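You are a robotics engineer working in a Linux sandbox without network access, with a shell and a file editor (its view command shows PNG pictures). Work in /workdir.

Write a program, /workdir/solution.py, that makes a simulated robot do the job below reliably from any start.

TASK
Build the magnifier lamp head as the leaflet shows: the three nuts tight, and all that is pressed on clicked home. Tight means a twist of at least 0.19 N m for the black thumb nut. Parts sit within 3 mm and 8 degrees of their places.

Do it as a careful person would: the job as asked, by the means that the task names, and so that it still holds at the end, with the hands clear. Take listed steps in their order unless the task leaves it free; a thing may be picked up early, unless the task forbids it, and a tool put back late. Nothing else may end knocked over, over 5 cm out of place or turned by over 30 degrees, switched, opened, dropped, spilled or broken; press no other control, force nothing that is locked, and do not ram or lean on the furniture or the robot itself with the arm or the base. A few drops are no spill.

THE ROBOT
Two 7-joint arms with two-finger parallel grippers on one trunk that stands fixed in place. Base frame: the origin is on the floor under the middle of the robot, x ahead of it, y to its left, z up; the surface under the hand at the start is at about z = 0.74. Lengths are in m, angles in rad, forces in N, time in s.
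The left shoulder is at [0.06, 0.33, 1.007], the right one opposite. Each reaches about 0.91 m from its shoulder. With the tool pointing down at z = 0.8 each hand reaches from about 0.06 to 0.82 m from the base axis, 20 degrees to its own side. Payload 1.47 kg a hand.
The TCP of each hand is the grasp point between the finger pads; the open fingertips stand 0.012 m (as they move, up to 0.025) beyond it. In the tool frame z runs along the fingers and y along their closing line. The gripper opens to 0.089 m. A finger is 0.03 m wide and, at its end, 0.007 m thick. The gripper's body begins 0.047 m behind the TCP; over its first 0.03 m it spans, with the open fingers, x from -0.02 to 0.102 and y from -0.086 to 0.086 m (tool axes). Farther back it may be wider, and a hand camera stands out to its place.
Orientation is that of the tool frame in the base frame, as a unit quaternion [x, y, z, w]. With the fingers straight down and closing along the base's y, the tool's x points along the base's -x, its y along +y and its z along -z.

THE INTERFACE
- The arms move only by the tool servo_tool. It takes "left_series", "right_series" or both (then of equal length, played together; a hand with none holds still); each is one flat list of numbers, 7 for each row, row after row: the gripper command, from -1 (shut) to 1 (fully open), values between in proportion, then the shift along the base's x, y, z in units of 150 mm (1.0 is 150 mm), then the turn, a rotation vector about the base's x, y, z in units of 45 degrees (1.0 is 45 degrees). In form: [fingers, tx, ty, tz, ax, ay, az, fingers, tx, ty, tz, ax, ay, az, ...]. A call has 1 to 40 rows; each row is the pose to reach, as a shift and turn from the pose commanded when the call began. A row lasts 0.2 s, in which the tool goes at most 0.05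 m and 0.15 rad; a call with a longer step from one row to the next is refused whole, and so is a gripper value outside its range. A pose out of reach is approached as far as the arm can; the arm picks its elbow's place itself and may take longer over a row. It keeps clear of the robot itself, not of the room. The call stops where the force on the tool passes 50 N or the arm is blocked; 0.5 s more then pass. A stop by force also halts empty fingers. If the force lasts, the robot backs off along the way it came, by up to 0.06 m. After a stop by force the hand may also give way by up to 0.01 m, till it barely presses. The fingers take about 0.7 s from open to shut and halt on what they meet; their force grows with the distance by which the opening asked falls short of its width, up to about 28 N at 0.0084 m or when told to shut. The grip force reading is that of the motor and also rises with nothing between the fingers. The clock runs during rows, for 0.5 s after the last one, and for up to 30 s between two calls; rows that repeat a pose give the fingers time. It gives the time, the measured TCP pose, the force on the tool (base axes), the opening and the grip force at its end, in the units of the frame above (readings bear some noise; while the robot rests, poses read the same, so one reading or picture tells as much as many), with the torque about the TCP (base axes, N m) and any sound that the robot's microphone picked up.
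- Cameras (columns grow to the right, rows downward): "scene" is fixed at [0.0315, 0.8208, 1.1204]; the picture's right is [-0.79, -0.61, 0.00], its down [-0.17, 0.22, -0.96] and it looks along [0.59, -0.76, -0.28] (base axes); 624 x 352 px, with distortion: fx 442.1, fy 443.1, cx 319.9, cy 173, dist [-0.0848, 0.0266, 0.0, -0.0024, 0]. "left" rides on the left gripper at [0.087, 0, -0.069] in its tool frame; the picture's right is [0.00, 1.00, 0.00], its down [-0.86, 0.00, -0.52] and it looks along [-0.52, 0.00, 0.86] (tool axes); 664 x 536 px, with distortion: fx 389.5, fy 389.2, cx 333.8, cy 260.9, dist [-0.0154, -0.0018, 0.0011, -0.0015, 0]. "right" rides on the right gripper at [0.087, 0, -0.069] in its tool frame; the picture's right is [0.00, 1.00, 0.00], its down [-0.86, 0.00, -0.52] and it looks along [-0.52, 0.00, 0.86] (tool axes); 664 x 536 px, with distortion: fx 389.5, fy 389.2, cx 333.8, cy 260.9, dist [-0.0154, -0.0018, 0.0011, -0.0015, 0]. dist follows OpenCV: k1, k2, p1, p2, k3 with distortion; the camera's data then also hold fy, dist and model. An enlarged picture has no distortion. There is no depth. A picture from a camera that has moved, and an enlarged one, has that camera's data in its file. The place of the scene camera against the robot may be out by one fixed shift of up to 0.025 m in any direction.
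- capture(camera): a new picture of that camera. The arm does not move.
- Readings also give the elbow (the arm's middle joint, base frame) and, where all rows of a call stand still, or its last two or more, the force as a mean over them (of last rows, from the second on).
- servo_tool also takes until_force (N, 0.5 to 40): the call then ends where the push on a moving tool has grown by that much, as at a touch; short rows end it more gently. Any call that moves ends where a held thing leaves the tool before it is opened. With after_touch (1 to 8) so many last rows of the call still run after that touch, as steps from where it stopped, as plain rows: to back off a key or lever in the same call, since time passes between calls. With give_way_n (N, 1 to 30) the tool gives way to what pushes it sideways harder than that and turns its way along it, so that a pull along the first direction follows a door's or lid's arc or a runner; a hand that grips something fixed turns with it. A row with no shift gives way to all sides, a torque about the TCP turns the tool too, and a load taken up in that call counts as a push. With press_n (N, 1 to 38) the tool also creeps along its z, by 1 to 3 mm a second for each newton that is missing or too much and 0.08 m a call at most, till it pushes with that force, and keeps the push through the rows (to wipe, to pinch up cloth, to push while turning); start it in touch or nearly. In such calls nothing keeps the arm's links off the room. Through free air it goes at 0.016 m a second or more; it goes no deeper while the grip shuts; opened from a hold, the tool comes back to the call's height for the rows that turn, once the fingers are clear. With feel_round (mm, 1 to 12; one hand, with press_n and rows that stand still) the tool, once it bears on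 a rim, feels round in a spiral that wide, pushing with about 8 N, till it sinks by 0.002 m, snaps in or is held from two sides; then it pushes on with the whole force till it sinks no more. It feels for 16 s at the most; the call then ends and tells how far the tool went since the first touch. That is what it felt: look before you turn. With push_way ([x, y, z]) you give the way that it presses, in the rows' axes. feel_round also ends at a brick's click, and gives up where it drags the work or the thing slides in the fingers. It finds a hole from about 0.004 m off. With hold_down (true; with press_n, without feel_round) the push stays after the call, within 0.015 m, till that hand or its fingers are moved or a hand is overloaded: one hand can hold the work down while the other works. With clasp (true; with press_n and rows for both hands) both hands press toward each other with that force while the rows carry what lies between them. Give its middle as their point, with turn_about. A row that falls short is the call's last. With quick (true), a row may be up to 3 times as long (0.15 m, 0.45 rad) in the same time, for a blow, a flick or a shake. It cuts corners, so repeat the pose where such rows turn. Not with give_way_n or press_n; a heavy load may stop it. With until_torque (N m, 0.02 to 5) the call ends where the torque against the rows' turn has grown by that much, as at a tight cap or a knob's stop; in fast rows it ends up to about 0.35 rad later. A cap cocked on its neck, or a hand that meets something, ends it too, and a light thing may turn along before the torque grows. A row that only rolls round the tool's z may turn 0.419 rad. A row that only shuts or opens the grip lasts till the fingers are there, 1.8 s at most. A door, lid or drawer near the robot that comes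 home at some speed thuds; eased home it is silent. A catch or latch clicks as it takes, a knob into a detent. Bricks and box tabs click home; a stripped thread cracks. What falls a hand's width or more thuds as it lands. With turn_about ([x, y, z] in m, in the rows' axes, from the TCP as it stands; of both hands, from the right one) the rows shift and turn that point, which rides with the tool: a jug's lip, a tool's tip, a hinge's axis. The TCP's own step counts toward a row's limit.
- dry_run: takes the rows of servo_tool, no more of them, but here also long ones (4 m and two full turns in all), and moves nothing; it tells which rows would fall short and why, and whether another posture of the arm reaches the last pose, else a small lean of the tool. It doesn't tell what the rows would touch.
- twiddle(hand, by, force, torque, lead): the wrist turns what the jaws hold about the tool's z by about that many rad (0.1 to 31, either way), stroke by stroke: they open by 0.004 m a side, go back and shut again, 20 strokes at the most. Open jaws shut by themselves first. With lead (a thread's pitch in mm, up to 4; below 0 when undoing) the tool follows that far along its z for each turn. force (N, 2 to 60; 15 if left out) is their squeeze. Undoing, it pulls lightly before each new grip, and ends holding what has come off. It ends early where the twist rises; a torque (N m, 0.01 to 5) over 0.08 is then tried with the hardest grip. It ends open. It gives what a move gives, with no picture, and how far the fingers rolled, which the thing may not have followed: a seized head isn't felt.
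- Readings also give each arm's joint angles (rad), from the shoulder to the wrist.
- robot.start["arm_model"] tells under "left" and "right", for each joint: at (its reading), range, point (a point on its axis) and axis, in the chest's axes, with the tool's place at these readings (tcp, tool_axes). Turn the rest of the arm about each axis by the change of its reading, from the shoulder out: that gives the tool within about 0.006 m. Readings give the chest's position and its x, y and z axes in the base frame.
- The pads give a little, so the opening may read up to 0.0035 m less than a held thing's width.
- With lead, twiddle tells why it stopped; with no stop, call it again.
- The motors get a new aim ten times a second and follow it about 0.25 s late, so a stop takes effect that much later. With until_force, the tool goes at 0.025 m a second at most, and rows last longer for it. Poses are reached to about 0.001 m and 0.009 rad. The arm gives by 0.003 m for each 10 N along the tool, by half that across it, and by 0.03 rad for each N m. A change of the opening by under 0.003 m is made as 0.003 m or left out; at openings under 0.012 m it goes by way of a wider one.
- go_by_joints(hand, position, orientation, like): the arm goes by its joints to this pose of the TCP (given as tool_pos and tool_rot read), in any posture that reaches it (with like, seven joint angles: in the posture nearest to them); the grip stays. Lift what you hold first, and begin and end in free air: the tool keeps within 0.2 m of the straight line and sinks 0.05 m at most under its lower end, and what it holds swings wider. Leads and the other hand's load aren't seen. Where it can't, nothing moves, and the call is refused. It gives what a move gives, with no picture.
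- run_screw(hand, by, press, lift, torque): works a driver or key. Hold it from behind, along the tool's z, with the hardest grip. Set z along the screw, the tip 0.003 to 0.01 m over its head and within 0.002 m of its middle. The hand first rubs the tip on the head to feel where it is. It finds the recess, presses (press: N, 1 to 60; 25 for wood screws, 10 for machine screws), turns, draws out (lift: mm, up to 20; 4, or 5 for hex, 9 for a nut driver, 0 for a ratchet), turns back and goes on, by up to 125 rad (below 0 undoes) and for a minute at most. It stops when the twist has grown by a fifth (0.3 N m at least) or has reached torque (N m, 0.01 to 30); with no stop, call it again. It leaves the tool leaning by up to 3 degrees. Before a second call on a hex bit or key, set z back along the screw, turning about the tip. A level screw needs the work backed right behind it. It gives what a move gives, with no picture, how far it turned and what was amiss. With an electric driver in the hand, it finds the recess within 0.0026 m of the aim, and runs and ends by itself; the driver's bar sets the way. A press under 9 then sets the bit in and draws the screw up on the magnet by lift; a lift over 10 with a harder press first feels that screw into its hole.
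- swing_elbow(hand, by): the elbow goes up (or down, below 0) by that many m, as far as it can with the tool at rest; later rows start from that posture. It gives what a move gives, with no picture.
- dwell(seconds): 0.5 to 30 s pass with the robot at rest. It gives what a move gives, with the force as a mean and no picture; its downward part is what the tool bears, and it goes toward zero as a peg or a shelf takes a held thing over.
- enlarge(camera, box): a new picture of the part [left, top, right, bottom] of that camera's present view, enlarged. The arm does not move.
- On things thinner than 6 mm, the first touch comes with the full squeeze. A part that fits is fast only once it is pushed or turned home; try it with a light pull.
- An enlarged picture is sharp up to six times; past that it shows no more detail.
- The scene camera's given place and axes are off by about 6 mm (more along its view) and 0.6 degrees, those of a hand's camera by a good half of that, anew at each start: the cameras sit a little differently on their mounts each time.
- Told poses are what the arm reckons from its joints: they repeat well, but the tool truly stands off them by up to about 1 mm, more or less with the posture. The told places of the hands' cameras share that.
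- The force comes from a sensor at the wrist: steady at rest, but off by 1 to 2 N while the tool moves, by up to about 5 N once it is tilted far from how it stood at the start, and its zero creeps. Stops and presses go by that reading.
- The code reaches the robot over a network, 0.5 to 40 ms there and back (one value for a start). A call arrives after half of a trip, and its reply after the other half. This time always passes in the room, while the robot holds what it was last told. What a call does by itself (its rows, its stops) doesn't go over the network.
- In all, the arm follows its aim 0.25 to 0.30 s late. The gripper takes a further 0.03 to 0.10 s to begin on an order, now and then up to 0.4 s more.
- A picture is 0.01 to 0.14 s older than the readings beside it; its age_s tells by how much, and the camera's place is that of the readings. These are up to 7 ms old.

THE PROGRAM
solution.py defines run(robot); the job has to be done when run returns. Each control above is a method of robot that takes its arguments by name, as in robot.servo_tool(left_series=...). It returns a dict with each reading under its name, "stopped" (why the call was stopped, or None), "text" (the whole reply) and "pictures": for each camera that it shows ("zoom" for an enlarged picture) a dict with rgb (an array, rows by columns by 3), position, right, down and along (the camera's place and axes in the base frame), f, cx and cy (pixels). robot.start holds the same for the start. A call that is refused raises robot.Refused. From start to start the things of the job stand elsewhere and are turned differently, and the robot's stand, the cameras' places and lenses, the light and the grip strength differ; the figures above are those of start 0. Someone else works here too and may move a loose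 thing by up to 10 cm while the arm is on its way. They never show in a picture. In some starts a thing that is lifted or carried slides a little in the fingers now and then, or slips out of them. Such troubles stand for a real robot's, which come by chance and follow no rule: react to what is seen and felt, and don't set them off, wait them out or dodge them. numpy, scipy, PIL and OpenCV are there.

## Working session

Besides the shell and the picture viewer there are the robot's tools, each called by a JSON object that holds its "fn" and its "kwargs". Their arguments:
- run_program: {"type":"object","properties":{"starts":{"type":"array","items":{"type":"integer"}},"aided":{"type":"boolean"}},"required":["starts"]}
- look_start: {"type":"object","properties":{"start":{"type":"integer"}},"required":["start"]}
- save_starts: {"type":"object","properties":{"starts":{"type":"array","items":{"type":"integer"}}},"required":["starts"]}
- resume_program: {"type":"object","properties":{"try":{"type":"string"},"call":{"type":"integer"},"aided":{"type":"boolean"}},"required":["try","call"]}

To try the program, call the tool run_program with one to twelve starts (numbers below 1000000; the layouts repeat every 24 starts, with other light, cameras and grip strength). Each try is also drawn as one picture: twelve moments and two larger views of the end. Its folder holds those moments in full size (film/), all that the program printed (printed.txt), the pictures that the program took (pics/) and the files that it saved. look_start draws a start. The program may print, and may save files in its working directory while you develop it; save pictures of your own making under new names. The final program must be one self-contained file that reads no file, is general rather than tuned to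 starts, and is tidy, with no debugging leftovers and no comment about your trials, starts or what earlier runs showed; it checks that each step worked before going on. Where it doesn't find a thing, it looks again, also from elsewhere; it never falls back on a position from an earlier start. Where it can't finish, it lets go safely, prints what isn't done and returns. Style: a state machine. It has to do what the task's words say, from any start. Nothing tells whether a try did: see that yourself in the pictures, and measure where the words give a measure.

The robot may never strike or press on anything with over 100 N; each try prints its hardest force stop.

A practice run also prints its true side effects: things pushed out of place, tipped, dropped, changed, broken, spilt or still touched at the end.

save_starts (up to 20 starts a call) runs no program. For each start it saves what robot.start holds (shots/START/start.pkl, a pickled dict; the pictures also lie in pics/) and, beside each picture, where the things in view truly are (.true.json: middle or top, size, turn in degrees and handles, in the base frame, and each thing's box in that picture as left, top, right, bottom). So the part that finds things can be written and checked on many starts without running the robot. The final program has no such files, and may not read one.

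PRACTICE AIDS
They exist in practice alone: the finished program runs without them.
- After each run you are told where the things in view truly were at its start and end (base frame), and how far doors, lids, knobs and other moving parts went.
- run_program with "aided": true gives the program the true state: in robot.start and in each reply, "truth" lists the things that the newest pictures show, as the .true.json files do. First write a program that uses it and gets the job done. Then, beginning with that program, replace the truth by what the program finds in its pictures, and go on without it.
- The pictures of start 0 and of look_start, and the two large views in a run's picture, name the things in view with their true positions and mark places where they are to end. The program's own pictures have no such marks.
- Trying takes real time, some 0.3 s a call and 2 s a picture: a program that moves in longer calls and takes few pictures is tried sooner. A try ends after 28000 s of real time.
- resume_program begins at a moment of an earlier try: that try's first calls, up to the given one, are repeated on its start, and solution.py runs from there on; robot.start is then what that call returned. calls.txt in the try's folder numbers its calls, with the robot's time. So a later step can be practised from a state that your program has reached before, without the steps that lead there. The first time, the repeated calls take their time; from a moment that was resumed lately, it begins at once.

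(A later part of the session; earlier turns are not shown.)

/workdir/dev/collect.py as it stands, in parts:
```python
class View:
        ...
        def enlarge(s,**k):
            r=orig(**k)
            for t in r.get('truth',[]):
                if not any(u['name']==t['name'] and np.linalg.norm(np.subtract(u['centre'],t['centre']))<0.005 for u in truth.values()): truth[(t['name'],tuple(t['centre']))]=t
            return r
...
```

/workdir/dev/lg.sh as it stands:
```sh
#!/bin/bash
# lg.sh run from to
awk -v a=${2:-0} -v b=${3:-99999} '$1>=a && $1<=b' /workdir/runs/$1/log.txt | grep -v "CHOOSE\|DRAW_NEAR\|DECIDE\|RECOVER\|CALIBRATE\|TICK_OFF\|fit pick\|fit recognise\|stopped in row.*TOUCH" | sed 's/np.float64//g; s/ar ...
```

```bash
cd /workdir; sed -n '35,60p' runs/010_start0/printed.txt | cut -c1-220; sed -n '84,100p' runs/010_start0/solution.py | cut -c1-200; ls runs/010_start0/pics | tail -8; awk '$1>=395' runs/023_start2/log.txt | cut -c1-260; grep -n "bulb" runs/0{06,07,08,09,11,12}*/printed.txt | head
```

```text
157_scene.json
157_scene.png
158_zoom.json
158_zoom.png
165_scene.json
165_scene.png
169_zoom.json
169_zoom.png
  398.6   fit locate [60] 309/333 moved [0.2 0.1 0.2] [-0.1 -0.   0. ] at [606.4  57.7 749.9]
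  403.2   fit see_hold [61] 64/67 moved [-0.3  0.1  0.1] [-0.   0.1 -0. ] at [678.9  99.1 780.1]
  403.2   fit see_hold [61] 62/64 moved [-0.2  0.1 -0.1] [0.  0.1 0. ] at [679.   99.1 780.2]
  403.2   fit locate [62] 268/281 moved [-0.2 -0.   0.1] [-0.1  0.  -0. ] at [606.3  57.6 750. ]
  403.2 INSERT yellow bulb unit #296 l tw 71/57 elbow 1.18
  405.5    #299 l {'until_force': 3} [671.2  94.9 800.9] F [-0.7, 0.5, -0.6] Tz -0.04 gap 0.0176 stopped in row 4 (left hand): TOUCHe now lies on the row's l
  407.9   touch 3 [670.8  95.3 801.2] [-1.4  0.6  0.8] height 15.4
  407.9    #301 l {'until_force': 3} [671.3  95.2 800.6] F [-0.9, 0.4, 0.1] Tz -0.04 gap 0.0176 stopped in row 4 (left hand): TOUCHe now lies on the row's l
  410.2   touch 3 [670.8  95.6 801. ] [-1.  -0.5  0. ] height 15.2
  410.2    #303 l {'press_n': 9, 'feel_round': 3, 'push_way': [0, 0, -1]} [667.2  95.4 799.2] F [-2.5, 1.0, 0.9] Tz -0.05 gap 0.0176 the left tool went since the first touch: [-0.0042, 0.0003, -0.0007] | stopped in row 1 (left hand): it sank and bears again, o
  418.1    #305 l {'until_force': 3} [668.7  95.4 800.4] F [-0.6, 0.7, -0.4] Tz -0.06 gap 0.0176 stopped in row 3 (left hand): TOUCHe now lies on the row's l
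  420.2   touch 3 [668.7  95.4 800.4] [-0.7  0.9 -0.5] height 14.8
  421.0 TROUBLE the yellow bulb unit does not go in
  421.0 RECOVER yellow bulb unit #307 l tw 74/60 elbow 1.19
  421.0 FINISH yellow bulb unit #307 l tw 74/60 elbow 1.19
```

```bash
cd /workdir; tail -12 runs/010_start0/calls.txt | cut -c1-160; python3 - <<'EOF'
import cv2,numpy as np
a=[cv2.imread(f'/workdir/runs/010_start0/pics/{n}_zoom.png')[::-1,::-1] for n in (158,169)]
cv2.imwrite('/tmp/a.png',np.clip(np.hstack(a)*1.3,0,255).astype(np.uint8))
EOF
```

```text
133 337.5 s enlarge
134 338.7 s servo_tool
135 340.4 s servo_tool
136 342.2 s servo_tool
137 344.0 s servo_tool
138 345.7 s servo_tool
139 347.5 s servo_tool
140 347.5 s capture
141 348.2 s servo_tool
142 350.1 s servo_tool
143 350.8 s servo_tool
144 350.8 s enlarge
```

View /tmp/a.png

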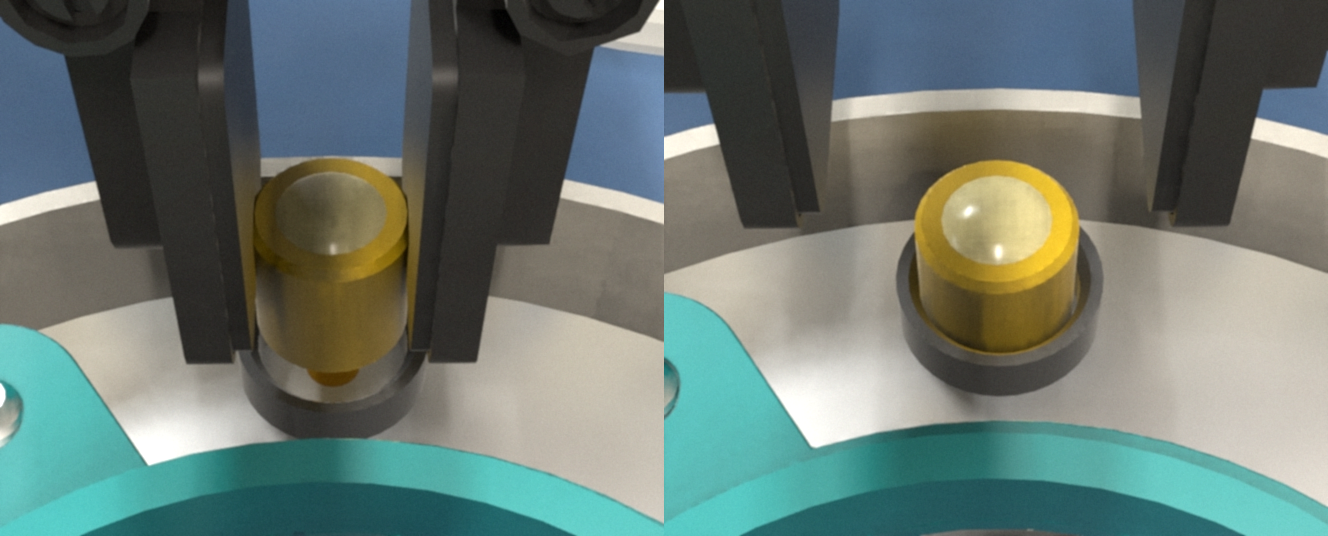

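```bash
cd /workdir; grep -n " 25[0-4]\.[0-9] s" runs/023_start2/calls.txt | cut -c1-80; cat > solution.py <<'EOF'
import numpy as np
np.set_printoptions(precision=1, suppress=True)
def run(robot):
    S = dict(robot.start)
    def go(d, n=1, hold=0, **k):
        rows = [[-1, *(np.array(d) * 1e-3 / 0.15 * min((i + 1) / n, 1)), 0, 0, 0] for i in range(n + hold)]
        S.update(robot.servo_tool(left_series=[float(x) for r in rows for x in r], **k))
    P = lambda: np.array(S['left_tool_pos']) * 1e3
    go([0, 0, 0], 2); print(P(), S['left_tool_rot'])
    u, v = np.array([np.cos(.52), np.sin(.52), 0]), np.array([-np.sin(.52), np.cos(.52), 0])
    c = np.array([674.7, 96.9, 801.5])
    for a, b in ((0, 0), (-0.7, 0), (-1.4, 0), (-2.1, 0), (-3, 0), (0.8, 0), (0, 0.8), (0, -0.8), (-1, 0.8), (-1, -0.8), (-1, 1.6), (-1, -1.6)):
        go([0, 0, c[2] - P()[2]])
        for _ in range(2): go(c + a * u + b * v - P(), 1, 2)
        F0, T0 = np.array(S['left_contact_force']), np.array(S['left_torque'])
        go([0, 0, -11], 8, until_force=3)
        go([0, 0, 0], 4, press_n=10, push_way=[-0.28, 0.1, -1])
        F, T = np.array(S['left_contact_force']) - F0, np.array(S['left_torque']) - T0
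        r = np.cross(F, T) / (F @ F) * 1e3; r = r + F * (-28 - r[2]) / F[2]
        print((a, b), 'at', np.array([(P() - c) @ u, (P() - c) @ v]), P()[2], 'F', F, 'contact', np.array([r @ u, r @ v]), 'snap' * ('snap' in S['text']))
EOF
```

```text
190:190 250.5 s dwell
191:191 251.3 s servo_tool
192:192 252.4 s dwell
193:193 253.7 s servo_tool
194:194 254.7 s dwell
```

{"fn": "resume_program", "kwargs": {"try": "023_start2", "call": 192, "aided": true}}

```text
start 2: the program ran to its end; ended at 322 s after 61 calls; force stops 0; side effects: lamp yellow2 is still touched; picture: runs/024_start2/film.png
truly, at the start (base frame, m): cushion ring middle [0.746, -0.273, 0.754], turned -90.0 degrees; magnifier lens middle [0.601, -0.279, 0.757], turned 58.0 degrees; clamp ring middle [0.741, -0.133, 0.756], turned -90.0 degrees; black thumb nut middle [0.471, -0.248, 0.752], turned -90.0 degrees; black thumb nut middle [0.531, -0.143, 0.757], turned -90.0 degrees; black thumb nut middle [0.502, -0.185, 0.757], turned -54.0 degrees; yellow bulb unit middle [0.567, 0.191, 0.759], turned -72.0 degrees; yellow bulb unit middle [0.495, 0.474, 0.749], turned 31.0 degrees; yellow bulb unit middle [0.468, 0.436, 0.749], turned 89.0 degrees; purple bulb unit middle [0.466, 0.089, 0.749], turned 167.0 degrees; purple bulb unit middle [0.537, 0.467, 0.749], turned 92.0 degrees; purple bulb unit middle [0.521, 0.388, 0.759], turned 19.0 degrees; lamp driver middle [0.828, -0.268, 0.756], turned 121.0 degrees; red plug-in fuse middle [0.498, -0.301, 0.755], turned 154.0 degrees; neck hood middle [0.769, 0.137, 0.768], turned -90.0 degrees; dimmer knob middle [0.769, -0.021, 0.758], turned -90.0 degrees
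truly, at the end (base frame, m): cushion ring middle [0.746, -0.273, 0.754], turned -90.0 degrees; clamp ring middle [0.741, -0.133, 0.756], turned -90.0 degrees; black thumb nut middle [0.531, -0.143, 0.757], turned -90.0 degrees; black thumb nut middle [0.502, -0.185, 0.757], turned -54.0 degrees; yellow bulb unit middle [0.567, 0.191, 0.759], turned -72.0 degrees; yellow bulb unit middle [0.495, 0.474, 0.749], turned 31.0 degrees; yellow bulb unit middle [0.678, 0.099, 0.772], turned -46.0 degrees; purple bulb unit middle [0.466, 0.089, 0.749], turned 167.0 degrees; purple bulb unit middle [0.537, 0.467, 0.749], turned 92.0 degrees; purple bulb unit middle [0.521, 0.388, 0.759], turned 19.0 degrees; lamp driver middle [0.829, -0.268, 0.756], turned 120.0 degrees; neck hood middle [0.769, 0.137, 0.768], turned -90.0 degrees; dimmer knob middle [0.769, -0.021, 0.758], turned -90.0 degrees; diffuser ring middle [0.725, 0.411, 0.759], turned 173.0 degrees; magnifier lamp board middle [0.651, 0.057, 0.745], turned -90.0 degrees; lamp housing middle [0.656, 0.057, 0.773], turned -90.0 degrees
[674.5  96.7 801.3] [0.966, 0.257, 0.002, -0.004]
(0, 0) at [-0.9  0.2] 797.6999999999999 F [-1.6 -1.1  9.5] contact [9.1 2.1] 
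(-0.7, 0) at [-0.7  0.4] 797.6999999999999 F [-0.4  0.5  9. ] contact [ 3.2 -1.2] 
(-1.4, 0) at [-2.1  0.4] 797.6 F [ 1.8 -0.5  8.2] contact [ 8.4 -9.8] 
(-2.1, 0) at [-2.5  0.5] 797.9000000000001 F [3.5 0.1 8. ] contact [6.2 2.7] 
(-3, 0) at [-4.8  0.5] 799.4 F [1.  0.  8.9] contact [-5.   6.6] 
(0.8, 0) at [-0.6  0.6] 797.6 F [-2.3 -0.9  8.7] contact [7.6 3.3] 
(0, 0.8) at [-0.8  0.8] 797.6999999999999 F [-0.2 -2.3  8.8] contact [3.3 1.3] 
(0, -0.8) at [-0.9  0.4] 797.6 F [-0.8 -0.4  9.2] contact [ 0.3 -8.7] 
(-1, 0.8) at [-1.6  1.7] 797.6999999999999 F [ 2.2 -1.2  8.6] contact [5.9 8.7] 
(-1, -0.8) at [-1.6  0.1] 797.5 F [-1.4  1.5 10.5] contact [ 2.6 -7.1] 
(-1, 1.6) at [-1.9  1.2] 797.6 F [ 2.  -0.6  9. ] contact [ 3.7 -3.5] 
(-1, -1.6) at [-1.7  0.2] 797.5 F [-1.   0.9  9. ] contact [ 7.7 -6.3]
```

```bash
cd /workdir; python3 - <<'EOF'
s=open('solution.py').read()
s=s[:s.index("    for a, b in (")]+'''    go([0, 0, -11], 8, until_force=3); print(P())
    for f in (6, 10, 14, 18, 22, 26, 30, 34, 38):
        go([0, 0, 0], 4, press_n=f, push_way=[-0.28, 0.1, -1], give_way_n=3)
        print(f, np.array([(P() - c) @ u, (P() - c) @ v]), P()[2], S['left_contact_force'], 'snap' * ('snap' in S['text']), [t['centre'] for t in robot.enlarge(camera='left', box=[200,150,460,400])['truth'] if 'yellow' in t['name']])
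        if 'snap' in S['text']: break
'''
open('solution.py','w').write(s)
EOF
```

```text
(no output)
```

{"fn": "resume_program", "kwargs": {"try": "023_start2", "call": 192, "aided": true}}

```text
start 2: the program ran to its end; ended at 262 s after 12 calls; force stops 0; side effects: lamp yellow2 is still touched; picture: runs/025_start2/film.png
truly, at the start (base frame, m): cushion ring middle [0.746, -0.273, 0.754], turned -90.0 degrees; magnifier lens middle [0.601, -0.279, 0.757], turned 58.0 degrees; clamp ring middle [0.741, -0.133, 0.756], turned -90.0 degrees; black thumb nut middle [0.471, -0.248, 0.752], turned -90.0 degrees; black thumb nut middle [0.531, -0.143, 0.757], turned -90.0 degrees; black thumb nut middle [0.502, -0.185, 0.757], turned -54.0 degrees; yellow bulb unit middle [0.567, 0.191, 0.759], turned -72.0 degrees; yellow bulb unit middle [0.495, 0.474, 0.749], turned 31.0 degrees; yellow bulb unit middle [0.468, 0.436, 0.749], turned 89.0 degrees; purple bulb unit middle [0.466, 0.089, 0.749], turned 167.0 degrees; purple bulb unit middle [0.537, 0.467, 0.749], turned 92.0 degrees; purple bulb unit middle [0.521, 0.388, 0.759], turned 19.0 degrees; lamp driver middle [0.828, -0.268, 0.756], turned 121.0 degrees; red plug-in fuse middle [0.498, -0.301, 0.755], turned 154.0 degrees; neck hood middle [0.769, 0.137, 0.768], turned -90.0 degrees; dimmer knob middle [0.769, -0.021, 0.758], turned -90.0 degrees
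truly, at the end (base frame, m): clamp ring middle [0.741, -0.133, 0.756], turned -90.0 degrees; yellow bulb unit middle [0.567, 0.191, 0.759], turned -72.0 degrees; yellow bulb unit middle [0.495, 0.474, 0.749], turned 31.0 degrees; yellow bulb unit middle [0.679, 0.099, 0.767], turned -46.0 degrees; purple bulb unit middle [0.466, 0.089, 0.749], turned 167.0 degrees; purple bulb unit middle [0.537, 0.467, 0.749], turned 92.0 degrees; purple bulb unit middle [0.521, 0.388, 0.759], turned 19.0 degrees; neck hood middle [0.769, 0.137, 0.768], turned -90.0 degrees; diffuser ring middle [0.725, 0.41, 0.759], turned 174.0 degrees; magnifier lamp board middle [0.651, 0.057, 0.745], turned -90.0 degrees; lamp housing middle [0.656, 0.057, 0.773], turned -90.0 degrees; lamp leaflet middle [0.941, 0.057, 0.873], turned -91.0 degrees; blue plug middle [0.58, -0.539, 0.746], turned 90.0 degrees; blue plug middle [0.58, -0.581, 0.746], turned 90.0 degrees; yellow plug middle [0.58, -0.624, 0.746], turned 90.0 degrees; control panel board middle [0.818, 0.058, 0.405], turned -90.0 degrees
[674.5  96.7 801.3] [0.966, 0.257, 0.002, -0.004]
[674.8  96.7 799. ]
6 [-0.5  0.3] 798.2 [-0.3, -0.4, 5.2]  [[0.567, 0.191, 0.759], [0.495, 0.474, 0.749], [0.679, 0.1, 0.773], [0.58, -0.624, 0.746]]
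10 [-0.8  0.1] 797.5 [-1.0, -0.2, 10.2]  [[0.567, 0.191, 0.759], [0.495, 0.474, 0.749], [0.679, 0.099, 0.772], [0.58, -0.624, 0.746]]
14 [-1.5  0.4] 796.6999999999999 [0.2, -0.4, 13.0]  [[0.567, 0.191, 0.759], [0.495, 0.474, 0.749], [0.679, 0.099, 0.771], [0.58, -0.624, 0.746]]
18 [-1.6  0.7] 795.9000000000001 [0.8, -1.2, 16.5]  [[0.567, 0.191, 0.759], [0.495, 0.474, 0.749], [0.678, 0.099, 0.771], [0.58, -0.624, 0.746]]
22 [-1.4  0.7] 792.0 [4.5, -2.6, 16.0] snap [[0.567, 0.191, 0.759], [0.495, 0.474, 0.749], [0.679, 0.099, 0.767], [0.58, -0.624, 0.746]]
```

```bash
cd /workdir; python3 - <<'EOF'
s=open('solution.py').read()
s=s[:s.index("    for f in (6")]+'''    def T(): return [(t['centre'], t['tilt']) for t in robot.enlarge(camera='left', box=[200,150,460,400])['truth'] if 'yellow bulb' in t['name'] and t['centre'][0] > 0.6]
    go([0, 0, 0], 4, press_n=14, push_way=[-0.28, 0.1, -1], give_way_n=3); print(T())
    go([0, 0, 6], 2); print(P(), S['left_contact_force'], T())
    S.update(robot.servo_tool(left_series=[-0.46, 0, 0, 0, 0, 0, 0] * 4)); print(T())
    S.update(robot.servo_tool(left_series=[-0.46, 0, 0, 0.16, 0, 0, 0] * 2)); print(T())
    go([0, 0, 0], 4)
    go([0, 0, -25], 15, until_force=3); print(P(), T())
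    for f in (10, 16, 22, 28):
        go([0, 0, 0], 4, press_n=f, push_way=[-0.28, 0.1, -1], give_way_n=3)
        print(f, P(), S['left_contact_force'], 'snap' * ('snap' in S['text']), T())
        if 'snap' in S['text']: break
'''
open('solution.py','w').write(s)
EOF
```

```text
(no output)
```

{"fn": "resume_program", "kwargs": {"try": "023_start2", "call": 192, "aided": true}}

```text
start 2: the program ran to its end; ended at 268 s after 19 calls; force stops 0; side effects: lamp yellow2 is still touched; picture: runs/026_start2/film.png
truly, at the start (base frame, m): cushion ring middle [0.746, -0.273, 0.754], turned -90.0 degrees; magnifier lens middle [0.601, -0.279, 0.757], turned 58.0 degrees; clamp ring middle [0.741, -0.133, 0.756], turned -90.0 degrees; black thumb nut middle [0.471, -0.248, 0.752], turned -90.0 degrees; black thumb nut middle [0.531, -0.143, 0.757], turned -90.0 degrees; black thumb nut middle [0.502, -0.185, 0.757], turned -54.0 degrees; yellow bulb unit middle [0.567, 0.191, 0.759], turned -72.0 degrees; yellow bulb unit middle [0.495, 0.474, 0.749], turned 31.0 degrees; yellow bulb unit middle [0.468, 0.436, 0.749], turned 89.0 degrees; purple bulb unit middle [0.466, 0.089, 0.749], turned 167.0 degrees; purple bulb unit middle [0.537, 0.467, 0.749], turned 92.0 degrees; purple bulb unit middle [0.521, 0.388, 0.759], turned 19.0 degrees; lamp driver middle [0.828, -0.268, 0.756], turned 121.0 degrees; red plug-in fuse middle [0.498, -0.301, 0.755], turned 154.0 degrees; neck hood middle [0.769, 0.137, 0.768], turned -90.0 degrees; dimmer knob middle [0.769, -0.021, 0.758], turned -90.0 degrees
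truly, at the end (base frame, m): clamp ring middle [0.741, -0.133, 0.756], turned -90.0 degrees; yellow bulb unit middle [0.567, 0.191, 0.759], turned -72.0 degrees; yellow bulb unit middle [0.495, 0.474, 0.749], turned 31.0 degrees; yellow bulb unit middle [0.678, 0.1, 0.767], turned -46.0 degrees; purple bulb unit middle [0.466, 0.089, 0.749], turned 167.0 degrees; purple bulb unit middle [0.537, 0.467, 0.749], turned 92.0 degrees; purple bulb unit middle [0.521, 0.388, 0.759], turned 19.0 degrees; neck hood middle [0.769, 0.137, 0.768], turned -90.0 degrees; diffuser ring middle [0.725, 0.41, 0.759], turned 174.0 degrees; lamp housing middle [0.656, 0.057, 0.773], turned -90.0 degrees; magnifier lamp board middle [0.651, 0.057, 0.745], turned -90.0 degrees; lamp leaflet middle [0.941, 0.057, 0.873], turned -91.0 degrees; blue plug middle [0.58, -0.539, 0.746], turned 90.0 degrees; blue plug middle [0.58, -0.581, 0.746], turned 90.0 degrees; yellow plug middle [0.58, -0.624, 0.746], turned 90.0 degrees; control panel board middle [0.818, 0.058, 0.405], turned -90.0 degrees
[674.5  96.7 801.3] [0.966, 0.257, 0.002, -0.004]
[674.8  96.7 799. ]
[([0.679, 0.099, 0.771], 1)]
[673.3  96.6 796.6] [3.3, -1.7, 3.6] [([0.679, 0.099, 0.771], 1)]
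[([0.679, 0.099, 0.771], 1)]
[([0.679, 0.099, 0.771], 1)]
[669.9  98.6 804.9] [([0.679, 0.099, 0.771], 1)]
10 [669.6  98.7 804.5] [-0.9, -0.6, 9.4]  [([0.679, 0.099, 0.771], 1)]
16 [669.   98.9 803.9] [-2.8, 0.2, 16.0]  [([0.678, 0.099, 0.771], 3)]
22 [668.   99.8 800.3] [2.5, -0.9, 17.4] snap [([0.678, 0.1, 0.767], 8)]
```

```bash
cd /workdir; dev/lg.sh 023_start0 240 1200 150 | grep -v "fit \|swing\|dry\|stock" | grep -n "TROUBLE\|stroke\|RUN_DOWN\|touch\|left the\|recognise thumb\|PICK\|JOINTS" | cut -d: -f2- | cut -c1-130
```

```text
 244.3 touch 3 [570.3 78.5 799.3] [-0.5 -0.5 0.3] height 17.1
 268.5 PICK clamp ring #229 r tw 112/115 e 1.12
 284.6 TROUBLE the clamp ring is not in the fingers as it should be
 368.2 PICK clamp ring #293 r tw 101/115 e 1.13
 419.4 touch 3 [566.3 47.8 812. ] [-0.5 0.2 0.4] height 32.2
 439.1 recognise thumb nut [75, 76, 77] (([ 567. , -190.1, 757.3]), 0.2, (-0.5)) was [ 565.5 -192. 755. ] TRUE [ 567. -191. 757.] 
 439.1 PICK thumb nut #363 r tw 112/114 e 1.27
 468.5 touch 2.5 [ 512. -107.8 778.7] [-0.5 0.1 0.6] 
 480.3 recognise thumb nut [79, 80, 81] (([ 512. , -107.7, 756.9]), 0.5, (-2.1)) was [ 511.9 -107.4 757. ] TRUE [ 512. -109. 757.]
 499.6 recognise thumb nut [82, 83, 84] (([ 511.9, -108.4, 757.1]), 1.0, (-1.0)) was [ 512. -107.7 756.9] TRUE [ 512. -109. 757.] 
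 499.6 PICK thumb nut #412 l tw 106/115 e 1.20
 534.6 touch 3 [666.2 57.2 823.2] [0.6 0.1 0.7] height 40.4
 535.5 RUN_DOWN thumb nut #442 l tw 34/39 e 1.16
 548.3 touch 3 [666.3 57.2 819.9] [0. 0.3 0.8] 
 562.0 stroke 327.9 False [666. 57.2 822.8] [ 1.2 -0.3 -1.2] -0.03
 576.1 stroke 327.7 False [665.8 57.2 822.9] [-0.4 -1.1 0.8] 0.02
 590.0 stroke 328.1 False [665.7 57.5 821.1] [ 1.2 -0.8 -0.7] -0.03
 603.8 stroke 327.9 False [666. 57.3 820.6] [0.8 0.7 0.6] -0.03
 619.3 stroke 328.0 False [665.6 57. 821.2] [ 1.2 -0.5 -0.9] -0.02
 633.0 stroke 148.5 True [665.8 57.1 820.2] [0. 0.4 0.7] -0.01
 644.6 recognise thumb nut [90, 91, 92] (([665.4, 57.3, 792.9]), 0.5, (0.2)) was [665.8 57.3 793. ] TRUE [666. 57. 793.] T0 y-56.0
 644.6 RUN_DOWN thumb nut #509 l tw -108/-115 e 1.18
 656.0 touch 3 [665.5 56.8 819.7] [0.2 0.6 1.2] 
 663.2 TROUBLE the fingers shut to 0.0 mm instead of holding the nut
 722.7 recognise thumb nut [103, 104, 105] (([665.5, 57.2, 793. ]), 0.5, (0.1)) was [665.5 57. 791.9] TRUE [666. 57. 793.] T0 y-56
 734.1 recognise thumb nut [106, 107, 108] (([473. , 191.2, 752.4]), 90.1, (95.0)) was [472.5 190.5 755. ] TRUE [473. 191. 752.] T
 751.4 recognise thumb nut [109, 110, 111] (([473.1, 192. , 751.7]), 90.1, (-86.4)) was [473. 191.2 752.4] TRUE [473. 191. 752.] T
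 759.9 PICK thumb nut #596 r tw -109/-100 e 1.26
 788.7 touch 2.5 [674.6 301.8 778.8] [0.1 0.4 0.8] 
 800.5 recognise thumb nut [113, 114, 115] (([675.4, 306.4, 762.1]), 90.9, (-0.7)) was [674.6 306.1 760.8] TRUE [676. 306. 762.] T
 800.5 PICK thumb nut #626 l tw -103/-114 e 1.21
 834.5 touch 2.5 [659.3 310.4 782.2] [-0.3 0.3 0.9] 
 851.0 recognise thumb nut [117, 118, 119] (([670.6, 307.7, 757.1]), 0.1, (-0.7)) was [673.6 306.6 759.4] TRUE [671. 307. 757.] T0
 851.0 PICK thumb nut #661 l tw 107/115 e 1.21
 881.4 touch 3 [575.5 109.2 822.4] [-0.1 0.6 0.6] height 40.5
 882.4 RUN_DOWN thumb nut #685 l tw 11/8 e 1.24
 893.4 touch 3 [576.1 108.8 819.7] [0. 0.3 0.7] 
 904.1 stroke 327.8 False [576. 109.2 824.3] [ 0.8 -0.5 0.4] -0.04
 917.8 stroke 327.8 False [575.6 109. 821.3] [ 1.1 -0.6 -1.8] -0.02
 931.9 stroke 328.1 False [575. 108.6 821.6] [ 0.9 -0.1 -1.7] -0.04
 946.2 stroke 328.1 False [575. 108.9 820.8] [-0.4 -0.2 0.1] 0.0
 961.4 stroke 327.9 False [575.1 109.2 821. ] [-0.3 -1.1 0.1] -0.03
 976.9 stroke 327.9 False [575.6 109.2 821.1] [-0.4 -0.3 -0.1] 0.0
 992.3 stroke 246.3 True [575.2 109.2 820.2] [-0.7 0.7 0.1] -0.07
 1001.5 recognise thumb nut [125, 126, 127] (([575.1, 109.1, 792.4]), 0.4, (0.5)) was [575.6 109. 791.9] TRUE [575. 109. 792.] T0 
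 1010.9 recognise thumb nut [128, 129, 130] (([467.2, -18.7, 747.3]), 0.2, (-1.0)) was [468. -18. 755.] TRUE [467. -19. 747.] T0 y
 1010.9 PICK thumb nut #767 l tw -100/-115 e 1.25
 1045.5 touch 3 [575. 5.1 822.8] [ 0.6 -0.2 -0.8] height 40.8
 1046.5 RUN_DOWN thumb nut #797 l tw 39/33 e 1.21
 1057.2 touch 3 [574.8 5.1 820.6] [-0.2 0.6 0.6] 
 1069.6 stroke 327.9 False [574.2 6. 824. ] [ 0.4 -0.3 -1.8] -0.04
 1084.4 stroke 327.9 False [574.6 5.7 822.7] [-0.2 -0.7 -1.7] -0.04
 1099.0 stroke 327.9 False [574.5 5.5 821.9] [ 0.6 0.1 -2. ] -0.04
 1112.7 stroke 328.0 False [574.3 5.7 820.9] [-0.4 -1.1 -0.3] -0.02
 1134.2 stroke 327.6 False [574.1 5.9 820.8] [ 0.2 -0.2 -2.1] -0.05
 1154.7 stroke 327.8 False [574.5 5.5 821.2] [ 0.6 0. -0.1] -0.04
 1170.1 stroke 131.9 True [573.7 6.1 821.4] [-0.4 1.4 -0.1] -0.08
 1182.5 recognise thumb nut [136, 137, 138] None was [583.5 37.5 755. ] TRUE [574. 6. 792.] T0 y112.0 0.7s
 1192.7 recognise thumb nut [139, 140, 141] (([573.8, 5.9, 792.3]), 0.1, (-0.1)) was [574.7 5.5 792.1] TRUE [574. 6. 792.] T0 y112
```

```bash
cd /workdir; awk '$1>=619 && $1<=665' runs/023_start0/log.txt | cut -c1-250; awk '$1>=262 && $1<=290' runs/023_start0/log.txt | cut -c1-250; awk '$1>=360 && $1<=385' runs/023_start0/log.txt | cut -c1-200
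```

```text
  619.3   stroke 328.0 False [665.6  57.  821.2] [ 1.2 -0.5 -0.9] -0.02
  628.9    #498 l {'until_torque': 0.1} [665.8  57.1 820.2] F [0.0, 0.4, 0.7] Tz -0.01 gap 0.0236 stopped in row 18 (left hand): the torque grew by the amount asked; the commanded pose is now the measured one
  633.0   stroke 148.5 True [665.8  57.1 820.2] [0.  0.4 0.7] -0.01
  633.9 INSPECT thumb nut #499 l tw 3/5 elbow 1.17
  644.6   fit locate [90, 91, 92] 408/443 moved [-0.3 -0.1  0.1] [ 0.1  0.  -0. ] at [605.5  57.3 750.2]
  644.6   recognise thumb nut [90, 91, 92] (array([665.4,  57.3, 792.9]), 0.5, np.float64(0.2)) was [665.8  57.3 793. ] TRUE [666.  57. 793.] T0 y-56.0 1.1s
  644.6 DECIDE thumb nut #509 l tw -108/-115 elbow 1.18
  644.6 RUN_DOWN thumb nut #509 l tw -108/-115 elbow 1.18
  650.3   fit locate [93] 316/369 moved [-0.2  0.   0. ] [-0.   0.1 -0.1] at [605.3  57.3 750.2]
  652.1    #516 l {'until_force': 3} [665.5  56.8 819.7] F [0.0, 0.7, 1.5] Tz -0.02 gap 0.0319 stopped in row 11 (left hand): TOUCHe now lies on the row's 
  656.0   touch 3 [665.5  56.8 819.7] [0.2 0.6 1.2] 
  663.2 TROUBLE the fingers shut to 0.0 mm instead of holding the nut
  663.2 RECOVER thumb nut #523 l tw 149/161 elbow 1.15
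  268.5   fit recognise [49, 50, 51] 623/632 moved [ 0.1 -0.2  0.3] [ 0.1 -0.1  0.1] at [ 731.1 -132.1  756.6]
  268.5   recognise clamp ring [49, 50, 51] (array([ 731.1, -132.1,  756.6]), 0.0, np.float64(0.1)) was [ 731.1 -131.9  756.3] TRUE [ 741. -133.  756.] T0 y-90.0 0.1s
  268.5 DECIDE clamp ring #228 r tw 112/115 elbow 1.12
  268.5   plan right merit 4.68 w 6 pick [ 691.9 -142.7  779.9] pitch 0 twist 89 spin 0.0 rest None 0.6s
  268.5 PICK clamp ring #229 r tw 112/115 elbow 1.12
  275.2   fit pick [52] 188/194 moved [ 0.1 -0.   0.1] [-0. -0.  0.] at [ 731.2 -132.1  756.7]
  284.6 TROUBLE the clamp ring is not in the fingers as it should be
  284.6 RECOVER clamp ring #241 r tw 87/89 elbow 1.18
  284.6 CALIBRATE clamp ring #241 r tw 87/89 elbow 1.18
  284.6 SURVEY clamp ring #241 r tw 87/89 elbow 1.18
  368.2   fit recognise [65, 66, 67] 623/631 moved [ 0.1 -0.1 -0.1] [ 0.  -0.2  0.1] at [ 717.5 -135.2  756.6]
  368.2   recognise clamp ring [65, 66, 67] (array([ 717.5, -135.2,  756.6]), 0.1, np.float64(-2.1)) was [ 717.4 -135.1  756.7] TRUE [ 728. -137.  756.] T0 y-92.0 0.1s
  368.2 DECIDE clamp ring #292 r tw 101/115 elbow 1.13
  368.2   plan right merit 4.70 w 6 pick [ 677.9 -144.2  780. ] pitch 0 twist 86 spin 0.0 rest None 0.6s
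  368.2 PICK clamp ring #293 r tw 101/115 elbow 1.13
  371.5    swing right [0.285, -0.282, 1.1959] -83 None
  376.3   fit pick [68] 184/194 moved [-0.  -0.2 -0. ] [0.1 0.  0. ] at [ 717.5 -135.4  756.6]
```

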